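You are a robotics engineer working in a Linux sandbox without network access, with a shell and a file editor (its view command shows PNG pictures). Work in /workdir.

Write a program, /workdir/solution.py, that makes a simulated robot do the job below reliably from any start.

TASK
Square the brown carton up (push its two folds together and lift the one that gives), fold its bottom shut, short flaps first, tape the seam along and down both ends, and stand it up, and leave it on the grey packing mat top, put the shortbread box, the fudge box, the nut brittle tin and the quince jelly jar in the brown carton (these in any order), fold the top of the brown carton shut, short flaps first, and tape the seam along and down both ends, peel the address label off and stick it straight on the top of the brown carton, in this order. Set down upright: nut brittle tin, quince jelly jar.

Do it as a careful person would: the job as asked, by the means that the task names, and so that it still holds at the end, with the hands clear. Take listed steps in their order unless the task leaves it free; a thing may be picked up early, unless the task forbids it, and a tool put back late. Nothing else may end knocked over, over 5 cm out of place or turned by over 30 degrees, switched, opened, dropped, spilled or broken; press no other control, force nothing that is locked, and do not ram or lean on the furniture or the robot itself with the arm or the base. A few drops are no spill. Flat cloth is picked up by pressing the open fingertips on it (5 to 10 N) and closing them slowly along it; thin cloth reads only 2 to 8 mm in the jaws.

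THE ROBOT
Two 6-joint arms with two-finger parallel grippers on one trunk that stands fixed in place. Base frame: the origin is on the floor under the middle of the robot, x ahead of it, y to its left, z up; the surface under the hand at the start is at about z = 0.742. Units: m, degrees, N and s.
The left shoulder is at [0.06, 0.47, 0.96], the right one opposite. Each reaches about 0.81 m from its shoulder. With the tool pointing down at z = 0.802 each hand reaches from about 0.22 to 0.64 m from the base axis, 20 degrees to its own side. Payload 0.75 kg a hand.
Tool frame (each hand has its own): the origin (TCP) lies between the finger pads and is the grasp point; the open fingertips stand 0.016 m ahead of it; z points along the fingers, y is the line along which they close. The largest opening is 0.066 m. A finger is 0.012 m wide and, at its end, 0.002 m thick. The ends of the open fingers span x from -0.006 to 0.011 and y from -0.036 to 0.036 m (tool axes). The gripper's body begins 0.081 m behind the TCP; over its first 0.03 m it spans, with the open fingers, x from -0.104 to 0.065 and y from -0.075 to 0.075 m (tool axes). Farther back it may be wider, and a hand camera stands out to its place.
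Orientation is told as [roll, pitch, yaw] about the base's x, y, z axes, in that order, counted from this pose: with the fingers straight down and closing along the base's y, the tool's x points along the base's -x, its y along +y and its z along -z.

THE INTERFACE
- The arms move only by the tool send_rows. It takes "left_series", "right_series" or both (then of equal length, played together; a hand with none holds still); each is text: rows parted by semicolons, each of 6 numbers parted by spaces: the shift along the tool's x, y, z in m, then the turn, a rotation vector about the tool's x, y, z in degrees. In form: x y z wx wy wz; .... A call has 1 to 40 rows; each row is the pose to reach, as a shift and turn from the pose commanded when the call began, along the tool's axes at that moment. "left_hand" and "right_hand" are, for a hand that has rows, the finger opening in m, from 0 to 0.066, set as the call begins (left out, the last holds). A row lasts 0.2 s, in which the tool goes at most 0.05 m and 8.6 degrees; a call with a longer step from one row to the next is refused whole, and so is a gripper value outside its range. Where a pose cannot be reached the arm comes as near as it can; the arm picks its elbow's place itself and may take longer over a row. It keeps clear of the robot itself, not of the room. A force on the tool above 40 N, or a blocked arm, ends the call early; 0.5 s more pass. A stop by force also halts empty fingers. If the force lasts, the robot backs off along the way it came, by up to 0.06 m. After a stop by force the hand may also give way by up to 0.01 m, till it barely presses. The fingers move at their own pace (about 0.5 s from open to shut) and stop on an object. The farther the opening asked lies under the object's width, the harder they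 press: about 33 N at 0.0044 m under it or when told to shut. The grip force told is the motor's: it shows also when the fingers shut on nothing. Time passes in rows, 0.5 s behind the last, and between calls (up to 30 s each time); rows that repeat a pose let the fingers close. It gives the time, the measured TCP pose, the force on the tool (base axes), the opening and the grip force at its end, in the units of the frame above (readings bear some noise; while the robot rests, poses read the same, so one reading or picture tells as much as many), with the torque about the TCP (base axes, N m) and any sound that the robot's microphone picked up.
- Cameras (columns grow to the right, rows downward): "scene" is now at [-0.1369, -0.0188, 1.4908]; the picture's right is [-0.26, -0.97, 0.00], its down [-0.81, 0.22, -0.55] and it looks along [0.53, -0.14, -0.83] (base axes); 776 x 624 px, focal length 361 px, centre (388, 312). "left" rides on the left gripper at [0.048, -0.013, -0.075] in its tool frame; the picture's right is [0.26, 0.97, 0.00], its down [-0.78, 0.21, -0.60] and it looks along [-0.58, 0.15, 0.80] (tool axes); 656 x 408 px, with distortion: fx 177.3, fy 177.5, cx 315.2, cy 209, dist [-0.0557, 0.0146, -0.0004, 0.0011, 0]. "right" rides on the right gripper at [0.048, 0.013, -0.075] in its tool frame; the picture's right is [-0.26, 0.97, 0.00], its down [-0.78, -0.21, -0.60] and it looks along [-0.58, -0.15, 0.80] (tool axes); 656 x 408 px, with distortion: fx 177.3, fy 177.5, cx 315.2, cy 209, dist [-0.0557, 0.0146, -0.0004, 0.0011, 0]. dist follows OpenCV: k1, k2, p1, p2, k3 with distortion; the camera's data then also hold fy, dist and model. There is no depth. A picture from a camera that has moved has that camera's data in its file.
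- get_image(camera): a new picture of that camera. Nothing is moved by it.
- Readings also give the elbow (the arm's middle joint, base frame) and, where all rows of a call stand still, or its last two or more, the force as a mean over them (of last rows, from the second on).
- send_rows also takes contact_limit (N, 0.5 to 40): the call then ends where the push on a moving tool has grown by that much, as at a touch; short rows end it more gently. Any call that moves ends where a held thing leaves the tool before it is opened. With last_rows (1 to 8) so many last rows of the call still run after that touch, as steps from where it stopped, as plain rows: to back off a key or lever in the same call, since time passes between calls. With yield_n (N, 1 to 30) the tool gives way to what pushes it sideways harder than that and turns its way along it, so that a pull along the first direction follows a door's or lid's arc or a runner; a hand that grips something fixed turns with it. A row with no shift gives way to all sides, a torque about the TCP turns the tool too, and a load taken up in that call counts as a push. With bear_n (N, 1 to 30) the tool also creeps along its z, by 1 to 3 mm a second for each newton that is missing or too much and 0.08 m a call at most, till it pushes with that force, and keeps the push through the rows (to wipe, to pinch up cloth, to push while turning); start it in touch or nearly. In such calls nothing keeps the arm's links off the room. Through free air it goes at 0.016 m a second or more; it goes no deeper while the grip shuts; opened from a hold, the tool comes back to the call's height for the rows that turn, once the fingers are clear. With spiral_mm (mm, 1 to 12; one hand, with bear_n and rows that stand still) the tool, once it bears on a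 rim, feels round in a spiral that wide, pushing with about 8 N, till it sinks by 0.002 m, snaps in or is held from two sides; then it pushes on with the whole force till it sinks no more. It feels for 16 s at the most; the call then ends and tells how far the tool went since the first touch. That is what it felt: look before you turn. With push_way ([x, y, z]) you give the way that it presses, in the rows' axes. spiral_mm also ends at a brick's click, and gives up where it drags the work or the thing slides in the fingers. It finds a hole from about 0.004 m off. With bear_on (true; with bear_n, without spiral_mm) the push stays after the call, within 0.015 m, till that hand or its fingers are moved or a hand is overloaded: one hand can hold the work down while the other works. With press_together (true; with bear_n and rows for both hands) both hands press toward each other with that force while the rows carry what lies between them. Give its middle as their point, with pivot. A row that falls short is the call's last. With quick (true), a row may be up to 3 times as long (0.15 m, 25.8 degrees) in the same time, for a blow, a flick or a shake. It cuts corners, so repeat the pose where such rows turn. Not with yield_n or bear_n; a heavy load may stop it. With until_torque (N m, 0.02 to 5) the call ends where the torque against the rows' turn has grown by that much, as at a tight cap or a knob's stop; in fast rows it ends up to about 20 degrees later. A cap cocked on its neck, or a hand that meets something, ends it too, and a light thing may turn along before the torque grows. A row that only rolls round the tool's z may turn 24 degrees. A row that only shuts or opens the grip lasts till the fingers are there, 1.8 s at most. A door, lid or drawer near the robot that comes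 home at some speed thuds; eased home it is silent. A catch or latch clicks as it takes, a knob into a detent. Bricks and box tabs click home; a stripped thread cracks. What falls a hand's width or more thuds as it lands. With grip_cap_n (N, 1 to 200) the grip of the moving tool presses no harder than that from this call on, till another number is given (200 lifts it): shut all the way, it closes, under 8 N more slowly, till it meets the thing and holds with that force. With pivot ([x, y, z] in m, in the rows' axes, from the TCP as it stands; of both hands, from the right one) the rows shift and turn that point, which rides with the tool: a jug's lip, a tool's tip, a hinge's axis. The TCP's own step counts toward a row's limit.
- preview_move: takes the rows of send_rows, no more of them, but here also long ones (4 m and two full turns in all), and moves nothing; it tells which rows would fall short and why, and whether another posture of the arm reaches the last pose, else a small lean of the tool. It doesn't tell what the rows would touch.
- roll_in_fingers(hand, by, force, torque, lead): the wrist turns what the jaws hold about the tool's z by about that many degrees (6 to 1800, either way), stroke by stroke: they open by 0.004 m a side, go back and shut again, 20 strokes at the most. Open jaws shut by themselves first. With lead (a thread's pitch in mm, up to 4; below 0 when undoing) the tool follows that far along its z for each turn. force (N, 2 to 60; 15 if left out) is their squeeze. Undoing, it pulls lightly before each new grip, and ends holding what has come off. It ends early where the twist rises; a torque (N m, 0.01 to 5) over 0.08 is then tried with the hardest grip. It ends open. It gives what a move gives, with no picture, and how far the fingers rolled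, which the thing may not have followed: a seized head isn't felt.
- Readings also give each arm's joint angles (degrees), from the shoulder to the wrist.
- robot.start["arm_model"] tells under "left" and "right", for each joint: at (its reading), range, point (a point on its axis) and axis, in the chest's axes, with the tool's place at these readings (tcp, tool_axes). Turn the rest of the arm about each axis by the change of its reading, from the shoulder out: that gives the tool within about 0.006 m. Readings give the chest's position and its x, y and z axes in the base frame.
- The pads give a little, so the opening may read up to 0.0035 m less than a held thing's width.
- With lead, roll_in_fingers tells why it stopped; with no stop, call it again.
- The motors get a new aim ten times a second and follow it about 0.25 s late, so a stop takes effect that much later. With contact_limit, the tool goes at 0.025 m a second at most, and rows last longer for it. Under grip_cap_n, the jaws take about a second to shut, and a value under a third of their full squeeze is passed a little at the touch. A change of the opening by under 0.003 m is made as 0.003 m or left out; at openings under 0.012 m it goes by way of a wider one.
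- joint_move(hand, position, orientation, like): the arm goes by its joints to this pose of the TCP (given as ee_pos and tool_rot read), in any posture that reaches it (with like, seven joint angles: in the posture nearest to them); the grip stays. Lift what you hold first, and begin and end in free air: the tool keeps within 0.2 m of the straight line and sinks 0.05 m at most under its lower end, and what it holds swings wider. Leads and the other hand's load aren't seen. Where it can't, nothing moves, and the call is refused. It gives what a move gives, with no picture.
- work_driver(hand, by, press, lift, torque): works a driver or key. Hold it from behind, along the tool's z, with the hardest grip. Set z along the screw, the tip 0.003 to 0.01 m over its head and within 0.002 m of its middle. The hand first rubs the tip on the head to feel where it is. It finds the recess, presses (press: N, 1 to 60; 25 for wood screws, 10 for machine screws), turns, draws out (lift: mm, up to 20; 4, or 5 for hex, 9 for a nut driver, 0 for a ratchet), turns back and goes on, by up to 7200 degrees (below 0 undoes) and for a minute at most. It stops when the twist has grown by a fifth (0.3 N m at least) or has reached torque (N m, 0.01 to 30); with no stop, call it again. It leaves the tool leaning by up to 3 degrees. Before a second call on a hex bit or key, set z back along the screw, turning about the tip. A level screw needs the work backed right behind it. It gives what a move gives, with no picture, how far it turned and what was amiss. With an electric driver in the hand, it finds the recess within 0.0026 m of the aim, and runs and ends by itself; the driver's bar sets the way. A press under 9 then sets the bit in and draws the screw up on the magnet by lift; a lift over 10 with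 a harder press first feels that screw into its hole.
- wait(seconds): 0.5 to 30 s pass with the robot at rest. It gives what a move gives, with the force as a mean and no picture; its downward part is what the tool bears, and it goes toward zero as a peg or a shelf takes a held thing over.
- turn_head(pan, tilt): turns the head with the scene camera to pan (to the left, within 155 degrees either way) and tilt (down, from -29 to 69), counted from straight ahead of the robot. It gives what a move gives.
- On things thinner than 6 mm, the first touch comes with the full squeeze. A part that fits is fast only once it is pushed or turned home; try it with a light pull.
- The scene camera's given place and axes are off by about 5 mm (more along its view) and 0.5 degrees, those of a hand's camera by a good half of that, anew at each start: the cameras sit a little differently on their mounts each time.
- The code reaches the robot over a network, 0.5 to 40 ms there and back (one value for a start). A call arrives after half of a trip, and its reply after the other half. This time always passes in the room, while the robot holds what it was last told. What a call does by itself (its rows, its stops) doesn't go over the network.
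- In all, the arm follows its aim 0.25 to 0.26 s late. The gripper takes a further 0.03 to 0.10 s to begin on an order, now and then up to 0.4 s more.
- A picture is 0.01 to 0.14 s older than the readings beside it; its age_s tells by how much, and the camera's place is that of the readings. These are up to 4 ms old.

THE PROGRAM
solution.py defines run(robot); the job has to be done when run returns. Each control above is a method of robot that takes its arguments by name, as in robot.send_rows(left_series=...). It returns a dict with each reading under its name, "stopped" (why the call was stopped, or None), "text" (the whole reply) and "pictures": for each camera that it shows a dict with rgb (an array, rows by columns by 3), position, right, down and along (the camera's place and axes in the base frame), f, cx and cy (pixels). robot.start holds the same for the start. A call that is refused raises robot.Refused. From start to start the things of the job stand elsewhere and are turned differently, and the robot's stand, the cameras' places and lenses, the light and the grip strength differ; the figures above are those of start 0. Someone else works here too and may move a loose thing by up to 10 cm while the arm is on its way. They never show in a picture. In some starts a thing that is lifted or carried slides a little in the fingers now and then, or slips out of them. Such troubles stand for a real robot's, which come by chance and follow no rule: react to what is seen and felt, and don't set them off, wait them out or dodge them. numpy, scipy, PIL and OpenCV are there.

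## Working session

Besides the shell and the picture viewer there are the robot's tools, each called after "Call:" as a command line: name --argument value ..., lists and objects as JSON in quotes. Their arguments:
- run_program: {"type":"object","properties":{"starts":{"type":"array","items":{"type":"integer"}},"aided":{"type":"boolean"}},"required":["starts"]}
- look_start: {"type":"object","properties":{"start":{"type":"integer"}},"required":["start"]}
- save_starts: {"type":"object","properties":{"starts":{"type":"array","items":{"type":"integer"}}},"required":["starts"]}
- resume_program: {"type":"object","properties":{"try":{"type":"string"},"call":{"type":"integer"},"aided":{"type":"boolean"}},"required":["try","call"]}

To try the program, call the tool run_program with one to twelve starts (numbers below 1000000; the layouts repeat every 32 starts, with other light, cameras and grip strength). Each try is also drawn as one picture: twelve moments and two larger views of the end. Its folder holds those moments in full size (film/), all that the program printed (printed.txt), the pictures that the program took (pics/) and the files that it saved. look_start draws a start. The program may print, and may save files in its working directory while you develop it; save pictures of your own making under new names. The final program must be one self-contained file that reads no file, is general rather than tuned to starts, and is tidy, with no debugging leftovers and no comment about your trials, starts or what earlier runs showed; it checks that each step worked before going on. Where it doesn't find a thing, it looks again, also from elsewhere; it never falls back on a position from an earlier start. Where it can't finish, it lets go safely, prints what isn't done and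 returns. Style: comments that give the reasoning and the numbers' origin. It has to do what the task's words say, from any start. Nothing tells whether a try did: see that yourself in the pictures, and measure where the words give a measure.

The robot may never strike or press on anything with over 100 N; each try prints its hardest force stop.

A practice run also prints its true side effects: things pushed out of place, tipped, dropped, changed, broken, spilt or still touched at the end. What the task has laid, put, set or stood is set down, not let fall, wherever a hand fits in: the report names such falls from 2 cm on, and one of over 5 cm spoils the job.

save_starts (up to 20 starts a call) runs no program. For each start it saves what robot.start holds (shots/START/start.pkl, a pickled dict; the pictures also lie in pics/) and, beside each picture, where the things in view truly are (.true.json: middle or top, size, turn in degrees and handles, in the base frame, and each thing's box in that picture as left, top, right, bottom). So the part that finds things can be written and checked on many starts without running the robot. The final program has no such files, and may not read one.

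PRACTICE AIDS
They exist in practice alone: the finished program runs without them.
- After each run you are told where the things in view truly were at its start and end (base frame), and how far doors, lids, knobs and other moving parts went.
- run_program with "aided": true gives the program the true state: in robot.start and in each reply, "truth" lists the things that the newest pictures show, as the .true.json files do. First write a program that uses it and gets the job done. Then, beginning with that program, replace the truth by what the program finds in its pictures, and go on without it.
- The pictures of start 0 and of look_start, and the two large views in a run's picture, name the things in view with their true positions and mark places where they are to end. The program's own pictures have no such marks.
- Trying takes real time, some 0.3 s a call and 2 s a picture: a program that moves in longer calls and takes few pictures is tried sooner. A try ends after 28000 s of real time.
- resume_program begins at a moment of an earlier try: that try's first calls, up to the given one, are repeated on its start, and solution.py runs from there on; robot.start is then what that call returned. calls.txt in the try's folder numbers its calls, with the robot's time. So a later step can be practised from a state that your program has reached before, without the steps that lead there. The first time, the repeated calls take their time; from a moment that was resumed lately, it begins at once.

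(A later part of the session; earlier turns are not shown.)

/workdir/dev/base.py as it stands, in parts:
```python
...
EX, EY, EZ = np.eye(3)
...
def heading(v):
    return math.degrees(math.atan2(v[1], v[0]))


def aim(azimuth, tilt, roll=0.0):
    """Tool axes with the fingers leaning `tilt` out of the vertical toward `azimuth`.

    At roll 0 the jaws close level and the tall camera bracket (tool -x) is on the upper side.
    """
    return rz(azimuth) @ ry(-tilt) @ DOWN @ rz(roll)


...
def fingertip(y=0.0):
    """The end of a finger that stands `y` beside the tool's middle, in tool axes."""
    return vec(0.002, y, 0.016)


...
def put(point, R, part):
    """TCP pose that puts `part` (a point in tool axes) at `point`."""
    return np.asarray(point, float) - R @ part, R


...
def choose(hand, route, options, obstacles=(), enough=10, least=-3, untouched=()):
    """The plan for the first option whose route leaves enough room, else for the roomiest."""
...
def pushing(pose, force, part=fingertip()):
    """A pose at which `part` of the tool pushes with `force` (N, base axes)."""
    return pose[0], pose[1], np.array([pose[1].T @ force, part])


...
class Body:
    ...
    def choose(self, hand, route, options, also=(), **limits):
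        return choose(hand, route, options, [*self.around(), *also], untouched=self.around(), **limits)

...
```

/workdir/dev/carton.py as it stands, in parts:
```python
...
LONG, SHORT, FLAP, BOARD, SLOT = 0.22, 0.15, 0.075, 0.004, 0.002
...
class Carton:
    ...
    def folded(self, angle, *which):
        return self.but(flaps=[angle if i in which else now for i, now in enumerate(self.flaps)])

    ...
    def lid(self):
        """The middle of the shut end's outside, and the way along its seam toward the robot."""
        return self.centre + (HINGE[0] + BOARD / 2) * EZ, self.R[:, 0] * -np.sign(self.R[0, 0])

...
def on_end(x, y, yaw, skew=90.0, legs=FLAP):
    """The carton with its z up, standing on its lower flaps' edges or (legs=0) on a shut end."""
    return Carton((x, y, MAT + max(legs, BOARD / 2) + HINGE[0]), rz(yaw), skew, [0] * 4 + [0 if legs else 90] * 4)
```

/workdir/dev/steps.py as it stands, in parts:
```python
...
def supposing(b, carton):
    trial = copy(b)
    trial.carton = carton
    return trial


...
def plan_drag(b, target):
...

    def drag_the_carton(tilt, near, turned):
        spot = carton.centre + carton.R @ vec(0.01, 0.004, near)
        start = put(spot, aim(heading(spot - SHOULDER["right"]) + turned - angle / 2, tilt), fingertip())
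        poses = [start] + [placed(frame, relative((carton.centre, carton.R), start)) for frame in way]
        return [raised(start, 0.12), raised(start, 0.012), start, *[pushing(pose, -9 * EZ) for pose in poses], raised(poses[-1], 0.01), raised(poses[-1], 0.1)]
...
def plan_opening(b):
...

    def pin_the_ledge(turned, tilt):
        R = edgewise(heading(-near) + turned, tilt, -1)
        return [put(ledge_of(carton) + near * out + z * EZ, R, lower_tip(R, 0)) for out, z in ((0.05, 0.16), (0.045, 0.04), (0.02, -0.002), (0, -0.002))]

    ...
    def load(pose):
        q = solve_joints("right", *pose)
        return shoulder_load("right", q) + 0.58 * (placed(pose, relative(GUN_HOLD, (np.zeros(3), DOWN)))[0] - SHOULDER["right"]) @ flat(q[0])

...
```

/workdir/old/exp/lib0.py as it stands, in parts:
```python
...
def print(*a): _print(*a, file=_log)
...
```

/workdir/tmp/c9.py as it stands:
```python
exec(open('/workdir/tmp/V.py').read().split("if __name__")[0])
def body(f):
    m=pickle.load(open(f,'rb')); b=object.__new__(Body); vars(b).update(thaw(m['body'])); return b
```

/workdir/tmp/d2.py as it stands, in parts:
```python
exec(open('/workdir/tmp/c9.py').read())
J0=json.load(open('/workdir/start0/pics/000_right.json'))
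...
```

```bash
cd /workdir && for s in 5 8 10 11 14 15 16 19 21 24 2; do echo "-- $s"; sed -n '/=== MARK 1/,/=== MARK 3/p' runs/081_start$s/log.txt | grep -E 'PLACE|drag_the|dragged|pin_the|^move| th1[0-9][0-9] of|STUCK|ledge|^#[0-9]+ SEE' | sed -E 's/ f\[[^]]*\]//g; s/ 7[0-9][0-9]\] /] /; s/zt90 //; s/ shown.*//; s/ +/ /g; s/mat 0\.[0-9]+ //; s/ \|.*//; s/pin_the_ledge/pin/; s/drag_the_carton/drag/; s/ \[[-0-9 ]{12,}\] */ /' | awk '{k=$0; sub(/^#[0-9]+ /,"",k); if(k!=p) printf "%s; ", k; p=k}' | cut -c1-900; echo; done
```

```text
-- 5
PLACE room 6 nr 85 c[480 -220] yaw-112 sk2; r drag room 15 [15, 0, 0] ; SEE c[388 -257] yaw-89 sk4; dragged c[478 -213] yaw-100 sk2; SEE c[480 -215] yaw-100 sk2; PLACE room 6 nr 85 c[480 -220] yaw-112 sk2; r drag room 24 [15, 0, 0] ; SEE c[480 -215] yaw-100 sk2; dragged c[479 -214] yaw-106 sk2; SEE c[482 -216] yaw-106 sk2; PLACE room 6 nr 85 c[480 -220] yaw-112 sk2; r drag room 25 [15, 0, 0] ; SEE c[482 -215] yaw-106 sk2; dragged c[482 -216] yaw-109 sk2; SEE c[482 -219] yaw-109 sk2; PLACE room 6 nr 85 c[480 -220] yaw-112 sk2; l pin room 10 [-10, 48] ; SEE c[480 -217] yaw-108 sk2; 1.3 1.0 -0.3 -0.6 0.3 0.8 -1.4 -1.4 -1.1 ledge 0.0032; SEE c[491 -223] yaw-109 sk2; SEE c[498 -209] yaw-109 sk40; th114 of 114 c[527 -121 814] yaw-108 sk114; SEE c[508 -181 813] yaw-108 sk65; th114 of 114 c[527 -121 814] yaw-108 sk114; SEE c[509 -181 813] yaw-109 sk65; th114 of 114 c[527 -121 814] yaw-108 sk114;

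-- 8
move right nut brittle tin [ 0.641 -0.1277 0.74 ] [0.4297 0.0668 0.74 ] 30.4996 [55.44443723936817, 32, 0, 0]; PLACE room 6 nr 85 c[480 -220] yaw-112 sk2; r drag room 20 [15, 0, 0] ; SEE c[442 -251] yaw-79 sk2; dragged c[495 -215] yaw-93 sk2; SEE c[489 -218] yaw-94 sk2; PLACE room 6 nr 85 c[480 -220] yaw-112 sk2; r drag room 24 [15, 0, 0] ; SEE c[490 -218] yaw-94 sk2; dragged c[491 -214] yaw-105 sk2; SEE c[484 -219] yaw-105 sk2; PLACE room 4 nr 0 c[484 -219] yaw-105 sk2; l pin room 8 [-10, 48] ; SEE c[484 -219] yaw-105 sk2; -0.2 -0.9 -1.1 0.2 0.1 0.4 -0.1 -0.2 0.8 ledge 0.0027; SEE c[490 -221] yaw-110 sk2; SEE c[495 -205] yaw-110 sk40; th132 of 132 c[535 -98 800] yaw-109 sk132; SEE c[513 -150 820] yaw-110 sk89; SEE c[590 -105 820] yaw-86 sk94; SEE c[667 -227] yaw178 sk44; SEE c[668 -152] yaw178 sk44; l pin room -180 None None ; STUCK 150 square the carton up the left hand has no way to p

-- 10
PLACE room 4 nr 94 c[460 -280] yaw-112 sk2; r drag room 12 [15, 0, 0] ; SEE c[396 -288] yaw-122 sk2; dragged c[459 -275] yaw-114 sk2; SEE c[460 -278] yaw-114 sk2; PLACE room 4 nr 0 c[460 -278] yaw-114 sk2; l pin room 6 [-20, 48] ; SEE c[460 -278] yaw-113 sk2; -0.8 -0.4 -0.2 0.2 -1.0 -0.6 -0.0 -0.4 0.5 ledge 0.0029; SEE c[478 -291] yaw-108 sk2; SEE c[482 -273] yaw-108 sk40; th129 of 129 c[517 -172 803] yaw-108 sk130; SEE c[502 -221 819] yaw-107 sk83; SEE c[503 -221 819] yaw-107 sk83; PLACE room 6 nr 1 c[450 -140] yaw144 zt0 sk92; SEE c[460 -152] yaw92 zt0 sk92; SEE c[459 -146] yaw141 zt0 sk94; STUCK 576 shut and tape the top the left hand has no way to hold both flaps; SEE c[459 -146] yaw141 zt0 sk94; PLACE room 6 nr 1 c[450 -140] yaw144 zt0 sk94; SEE c[459 -146] yaw141 zt0 sk94; SEE c[458 -143] yaw143 zt0 sk93; SEE c[457 -143] yaw143 zt0 sk93; PLACE room 10 nr 0 c[407 -160] yaw165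 zt0 sk

-- 11
PLACE room 6 nr 85 c[480 -220] yaw-112 sk0; r drag room 11 [15, 0, 0] ; SEE c[347 -243] yaw-90 sk0; dragged c[469 -207] yaw-104 sk2; SEE c[474 -215] yaw-103 sk2; PLACE room 6 nr 0 c[474 -215] yaw-103 sk2; l pin room 7 [-10, 45] ; SEE c[473 -213] yaw-104 sk2; -0.4 -0.9 0.0 0.3 -0.2 -1.5 0.1 -0.3 0.1 ledge 0.003; SEE c[492 -224] yaw-99 sk2; SEE c[495 -208] yaw-98 sk40; th135 of 135 c[510 -97] yaw-97 sk135; SEE c[504 -145 820] yaw-98 sk92; SEE c[503 -146 820] yaw-98 sk92; PLACE room 6 nr 1 c[450 -140] yaw144 zt0 sk92; SEE c[464 -99] yaw90 zt0 sk92; SEE c[459 -146] yaw142 zt0 sk90; STUCK 545 shut and tape the top the left hand has no way to hold both flaps; SEE c[460 -146] yaw142 zt0 sk90; PLACE room 6 nr 1 c[450 -140] yaw144 zt0 sk90; SEE c[460 -146] yaw142 zt0 sk90; SEE c[457 -146] yaw142 zt0 sk90; SEE c[454 -145] yaw142 zt0 sk92; PLACE room 12 nr 0 c[410 -130] yaw155 zt0 sk92; SEE c[455 -

-- 14
PLACE room 6 nr 80 c[540 -100] yaw-112 sk2; r drag room 17 [15, 0, 0] ; SEE c[413 -59] yaw-90 sk2; dragged c[516 -85] yaw-97 sk2; SEE c[526 -99] yaw-94 sk2; PLACE room 6 nr 39 c[520 -100] yaw-112 sk2; r drag room 17 [15, 0, 0] ; SEE c[526 -99] yaw-94 sk2; dragged c[518 -101] yaw-104 sk2; SEE c[519 -102] yaw-104 sk2; PLACE room 6 nr 39 c[520 -100] yaw-112 sk2; r drag room 18 [15, 0, 0] ; SEE c[519 -102] yaw-104 sk2; dragged c[520 -99] yaw-106 sk2; SEE c[520 -101] yaw-107 sk2; PLACE room 5 nr 0 c[520 -101] yaw-107 sk2; l pin room 14 [0, 48] ; SEE c[520 -100] yaw-107 sk2; 1.0 0.5 -0.3 -0.3 0.2 -0.6 -0.3 -0.4 0.3 ledge 0.0028; SEE c[539 -120] yaw-101 sk2; STUCK 103 square the carton up the right hand has no way to lift the fold; SEE c[533 -112] yaw-102 sk2; PLACE room 6 nr 15 c[480 -100] yaw-104 sk2; r drag room 20 [15, 0, 0] ; SEE c[532 -112] yaw-102 sk2; dragged c[481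 -105] yaw-104 sk2; SE

-- 15
PLACE room 4 nr 94 c[460 -280] yaw-112 sk0; r drag room 19 [15, 0, 0] ; SEE c[471 -266] yaw-57 sk0; dragged c[471 -272] yaw-99 sk2; SEE c[463 -274] yaw-100 sk1; PLACE room 4 nr 94 c[460 -280] yaw-112 sk1; r drag room 18 [15, 0, 0] ; SEE c[463 -274] yaw-100 sk1; dragged c[461 -277] yaw-110 sk2; SEE c[459 -277] yaw-111 sk1; PLACE room 4 nr 0 c[459 -277] yaw-111 sk1; l pin room 4 [-20, 45] ; SEE c[458 -276] yaw-111 sk2; -0.4 -1.4 -0.1 0.5 -0.8 -0.1 1.0 0.1 -0.3 ledge 0.0029; SEE c[468 -283] yaw-117 sk1; SEE c[475 -264] yaw-118 sk40; th126 of 126 c[528 -174 805] yaw-116 sk126; SEE c[501 -223 819] yaw-116 sk82; SEE c[498 -222 819] yaw-116 sk81; 

-- 16
PLACE room 6 nr 36 c[480 -190] yaw-104 sk2; r drag room 24 [15, 0, 0] ; SEE c[454 -200] yaw-90 sk2; dragged c[474 -186] yaw-101 sk2; SEE c[481 -185] yaw-101 sk2; PLACE room 6 nr 36 c[480 -190] yaw-104 sk2; l pin room 8 [-10, 45] ; SEE c[481 -185] yaw-101 sk2; 0.3 -0.4 -0.1 0.3 -0.2 -0.1 -0.7 -0.1 -0.4 ledge 0.0044; SEE c[491 -192] yaw-104 sk2; SEE c[493 -176] yaw-104 sk40; th123 of 123 c[515 -80 808] yaw-104 sk123; SEE c[505 -134 818] yaw-105 sk77; th123 of 123 c[515 -79 808] yaw-104 sk123; SEE c[505 -134 818] yaw-105 sk77; th123 of 123 c[516 -79 807] yaw-104 sk124; SEE c[506 -133 818] yaw-104 sk78; SEE c[505 -134 818] yaw-104 sk77; PLACE room 6 nr 1 c[450 -140] yaw144 zt0 sk92; SEE c[460 -97] yaw91 zt0 sk92; SEE c[462 -140] yaw143 zt0 sk90; SEE c[455 -142] yaw143 zt0 sk92; SEE c[453 -144] yaw143 zt0 sk92; PLACE room 9 nr 3 c[513 -130] yaw145 zt0 sk92; SEE c[452 -144] yaw143 zt0 sk90; SE

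-- 19
PLACE room 4 nr 13 c[480 -160] yaw-104 sk0; r drag room 23 [15, 0, 0] ; SEE c[476 -186] yaw-60 sk0; dragged c[479 -162] yaw-93 sk2; SEE c[481 -160] yaw-93 sk0; PLACE room 4 nr 13 c[480 -160] yaw-104 sk0; r drag room 26 [15, 0, 0] ; SEE c[481 -160] yaw-93 sk0; dragged c[472 -159] yaw-101 sk2; SEE c[479 -159] yaw-102 sk0; PLACE room 4 nr 0 c[479 -159] yaw-102 sk0; l pin room 7 [-10, 45] ; SEE c[478 -157] yaw-101 sk0; 0.2 0.3 0.1 -0.1 0.2 -0.1 0.3 -1.1 -0.4 ledge 0.0034; SEE c[487 -163] yaw-106 sk0; SEE c[491 -146] yaw-104 sk40; th123 of 123 c[513 -53 809] yaw-105 sk122; SEE c[502 -107 818] yaw-105 sk76; th123 of 123 c[513 -53 809] yaw-105 sk122; SEE c[504 -107 817] yaw-105 sk75; th123 of 123 c[514 -52 808] yaw-105 sk123; SEE c[504 -106 817] yaw-105 sk75; SEE c[502 -105 817] yaw-105 sk75; PLACE room 6 nr 1 c[450 -140] yaw144 zt0 sk94; SEE c[459 -99] yaw91 zt0 sk94; SEE c[462 -139] yaw144 zt

-- 21
PLACE room 4 nr 87 c[480 -220] yaw-104 sk2; r drag room 16 [15, 0, 0] ; SEE c[409 -251] yaw-84 sk0; dragged c[482 -216] yaw-97 sk2; SEE c[486 -216] yaw-98 sk2; PLACE room 4 nr 87 c[480 -220] yaw-104 sk2; r drag room 25 [15, 0, 0] ; SEE c[487 -215] yaw-97 sk2; dragged c[480 -218] yaw-102 sk2; SEE c[479 -222] yaw-102 sk1; PLACE room 4 nr 0 c[479 -222] yaw-102 sk1; l pin room 6 [-20, 45] ; SEE c[479 -222] yaw-102 sk1; -0.9 -1.0 0.5 0.5 -0.4 0.2 -0.9 -0.4 -0.1 ledge 0.0031; SEE c[494 -231] yaw-100 sk1; SEE c[496 -214] yaw-101 sk40; th132 of 132 c[513 -105] yaw-100 sk133; SEE c[507 -156 820] yaw-100 sk90; SEE c[506 -155 820] yaw-101 sk89; 

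-- 24
move left fudge box [ 0.3395 -0.0269 0.74 ] [0.4742 0.1399 0.74 ] 27.75 [-4.184144469662677, 8, 0, 0]; PLACE room 4 nr 91 c[480 -280] yaw-112 sk2; r drag room 12 [15, 0, 0] ; SEE c[418 -353] yaw-111 sk2; dragged c[483 -289] yaw-112 sk2; SEE c[484 -288] yaw-112 sk2; PLACE room 4 nr 91 c[480 -280] yaw-112 sk2; l pin room 1 [-20, 52] <- q2 at 5/6; SEE c[484 -287] yaw-112 sk2; STUCK 100 square the carton up a move keeps falling short; STUCK 105 square the carton up a move keeps falling short; STUCK 110 square the carton up stopped (left hand): the arm was blocked (hand on something outside); the commanded pose is now the measured one; SEE c[393 -146] yaw-106 sk1; SEE c[429 -122] yaw-176 sk32; SEE c[427 -123] yaw-175 sk32; STUCK 120 square the carton up the carton is not to be made out; 

-- 2
PLACE room 4 nr 6 c[480 -160] yaw-112 sk2; r drag room 25 [15, 0, 0] ; SEE c[450 -181] yaw-111 sk2; dragged c[478 -164] yaw-112 sk2; SEE c[477 -162] yaw-112 sk2; PLACE room 6 nr 0 c[477 -162] yaw-112 sk2; l pin room 11 [0, 48] ; SEE c[475 -162] yaw-112 sk2; 0.8 0.5 -0.3 -0.1 0.3 0.2 -0.5 -0.1 0.7 ledge 0.0029; SEE c[481 -162] yaw-117 sk4; SEE c[490 -148] yaw-117 sk42; th132 of 132 c[543 -54 800] yaw-116 sk132; SEE c[519 -98 820] yaw-116 sk89; SEE c[435 -21 816] yaw-109 sk71; SEE c[369 -22 802] yaw178 sk49; SEE c[352 -16] yaw-178 sk27; STUCK 128 square the carton up the right hand has no way to lift the fold; SEE c[353 50] yaw179 sk26; SEE c[350 50] yaw180 sk27; SEE c[350 53] yaw179 sk27; STUCK 141 square the carton up the right hand has no way to lift the fold; SEE c[350 50] yaw180 sk26; SEE c[349 52] yaw-180 sk27; SEE c[354 53] yaw179 sk24; STUCK 154 square the carton up the right hand 
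```

```bash
cd /workdir && ./lg 24 'pin_the_ledge room 1' 32 250
```

```text
== runs/081_start24
l pin_the_ledge room 1 [-20, 52] [73 44 64 -47 33 -28] <- q2 at 5/6
#81 SEE c[484 -287 747] yaw-112 zt90 sk2 f[0 0 0 0 0 0 0 0] shown .23 err[2 0 -1 -0 -0] f[-0 0 0 0]
-.5 -.8 .3 -.0 .4 .5 -.1 .3 .2 TEXT 97 left hand out of reach, approached as far as the arm can: row 8 (row 8: joint 2 at its end (1 is at the shoulder); short by .003 m and 1.0 degrees)
TEXT 98 left hand out of reach, approached as far as the arm can: row 1 (row 1: joint 2 at its end (1 is at the shoulder); short by .027 m and 3.0 degrees)
TEXT 99 left hand out of reach, approached as far as the arm can: row 1 (row 1: joint 2 at its end (1 is at the shoulder); short by .03 m and 3.0 degrees)
TEXT 100 left hand out of reach, approached as far as the arm can: row 1 (row 1: joint 2 at its end (1 is at the shoulder); short by .027 m and 3.0 degrees)
STUCK 100 square the carton up a move keeps falling short
TEXT 102 left hand out of reach, approached as far as the arm can: row 1 (row 1: joint 2 at its end (1 is at the shoulder); short by .0 m and 4.0 degrees)
TEXT 103 left hand out of reach, approached as far as the arm can: row 1 (row 1: joint 2 at its end (1 is at the shoulder); short by .008 m and .0 degrees)
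TEXT 104 left hand out of reach, approached as far as the arm can: row 1 (row 1: joint 2 at its end (1 is at the shoulder); short by .021 m and 4.0 degrees)
TEXT 105 left hand out of reach, approached as far as the arm can: row 1 (row 1: joint 2 at its end (1 is at the shoulder); short by .02 m and 4.0 degrees)
STUCK 105 square the carton up a move keeps falling short
STOP 110 stopped (left hand): the arm was blocked (hand on something outside); the commanded pose is now the measured o
TEXT 110 stopped (left hand): the arm was blocked (hand on something outside); the commanded pose is now the measured one
STUCK 110 square the carton up stopped (left hand): the arm was blocked (hand on something outside); the commanded pose is now the measured one
#116 SEE c[393 -146 746] yaw-106 zt90 sk1 f[0 0 0 0 0 0 0 0] shown .02 err[93 -64 -10 60 -1] f[-0 0 0 0]
#117 SEE c[429 -122 785] yaw-176 zt90 sk32 f[0 0 0 0 0 0 0 0] shown .09 err[129 -40 28 -9 30] f[-0 0 0 0]
#120 SEE c[427 -123 785] yaw-175 zt90 sk32 f[0 0 0 0 0 0 0 0] shown .10 err[127 -41 28 -8 30] f[-0 0 0 0]
STUCK 120 square the carton up the carton is not to be made out
GAVE UP
```

```bash
cd /workdir && python3 - <<'E'
import pickle
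s=pickle.load(open('shots/0/start.pkl','rb'))
for j in s['arm_model']['left']['joints'] if 'joints' in s['arm_model']['left'] else s['arm_model']['left']: print(j if not isinstance(j,dict) else j['range'], end=' ')
E
cat > tmp/d4.py <<'E'
exec(open('/workdir/tmp/c9.py').read())
PLANNING[0]=1
b=body('/workdir/runs/081_start15/mark_5.pkl'); b.things={}
def room(f,c):
    try: return min(p.room for p in f(supposing(b,c)).values())
    except NoWay: return -9
def hold(t,opts,bes):
    top, seam = t.carton.lid()
    def f(turned, tilt, roll, side, steep):
        astride, beside = aim(heading(seam) + 180 - turned, tilt, roll), aim(heading(seam) + side, steep, roll)
        stops = ((astride, 0.06, 0, 0.09, 0), (astride, 0.06, 0, 0.05, 0), (astride, 0.06, 0, 0.02, 6), (astride, 0.06, 0, 0, 17),
                 (astride, 0.06, 0, 0.03, 0), (astride, 0.06, 0.09, 0.06, 0),
                 (beside, 0, 0.09, 0.05, 0), (beside, 0, 0.055, 0.02, 0), (beside, 0, 0.055, 0, 0), (beside, 0, 0.055, 0, 18))
        return [pushing(put(top + s * seam + left * np.cross(seam, EZ) + z * EZ, R, fingertip()), -force * EZ) for R, s, left, z, force in stops]
    return {'l':t.choose("left", f, [o+k for o in opts for k in bes], [t.carton.folded(90, 0, 1, 2, 3)], enough=30)}
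O1=list(product((35,),(50,42,35),(180,0))); O2=list(product((28,35,40),(56,50,42,35),(180,0)))
for legs in (FLAP,0):
  for yaw in (-28,-36,-44):
    print('legs',legs,'yaw',yaw,' per cell: hold35 / hold wide / tape')
    for y in (-.11,-.14,-.17):
        o=[]
        for x in (.41,.43,.45,.47):
            c=on_end(x,y,yaw,legs=legs).folded(90,0,1,2,3)
            o.append('%3.0f/%3.0f/%3.0f'%(room(lambda t:hold(t,O1,[(120,55)]),c),room(lambda t:hold(t,O2,[(120,55),(135,55),(120,62),(135,62)]),c),room(plan_taping,c)))
        print(y,'  '.join(o))
E
time python3 tmp/d4.py
```

```text
at range point axis slides tcp tool_axes legs 0.075 yaw -28  per cell: hold35 / hold wide / tape
-0.11  12/ 16/ 15   14/ 18/  6   15/ 20/ -2   16/ 22/-10
-0.14  13/ 17/ 18   15/ 19/ 10   15/ 21/  1   15/ 23/ -7
-0.17  13/ 19/ 21   15/ 20/ 13   13/ 21/  4   -9/ 19/ -4
legs 0.075 yaw -36  per cell: hold35 / hold wide / tape
-0.11  16/ 22/ 26   18/ 23/ 21   18/ 24/ 13    9/ 24/  4
-0.14  17/ 23/ 25   16/ 24/ 24    7/ 23/ 16   -9/ 19/  7
-0.17  14/ 23/ 25    1/ 21/ 25   -9/ 18/ 18   -9/ 13/  9
legs 0.075 yaw -44  per cell: hold35 / hold wide / tape
-0.11  18/ 25/ 27    6/ 25/ 27   -9/ 21/ 27   -9/ 17/ 19
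-0.14   2/ 24/ 26   -9/ 20/ 26   -9/ 16/ 26   -9/ 10/ 22
-0.17  -9/ 18/ 25   -9/ 14/ 26   -9/  6/ 26   -9/ -9/ 24
legs 0 yaw -28  per cell: hold35 / hold wide / tape
-0.11   7/ 11/  9    8/ 14/  1   10/ 16/ -6   12/ 18/-14
-0.14   9/ 13/ 13   10/ 15/  5   12/ 17/ -3   10/ 17/-11
-0.17  10/ 14/ 13   12/ 16/  7    8/ 15/ -0    2/ 13/ -8
legs 0 yaw -36  per cell: hold35 / hold wide / tape
-0.11  14/ 18/ 13   16/ 20/ 13   12/ 20/  7    8/ 17/ -1
-0.14  14/ 19/ 13   11/ 19/ 13    6/ 16/ 10   -2/ 13/  2
-0.17   9/ 17/ 13    4/ 14/ 13   -9/ 11/ 12   -9/  7/  4
legs 0 yaw -44  per cell: hold35 / hold wide / tape
-0.11  13/ 21/ 13    8/ 18/ 13   -9/ 15/  8   -9/ 11/  8
-0.14   7/ 17/ 13   -9/ 14/ 13   -9/ 10/  8   -9/  5/  8
-0.17  -9/ 12/ 13   -9/  8/ 13   -9/  3/  8   -9/ -9/  8
real	0m17.295s
user	0m17.313s
sys	0m0.075s
```

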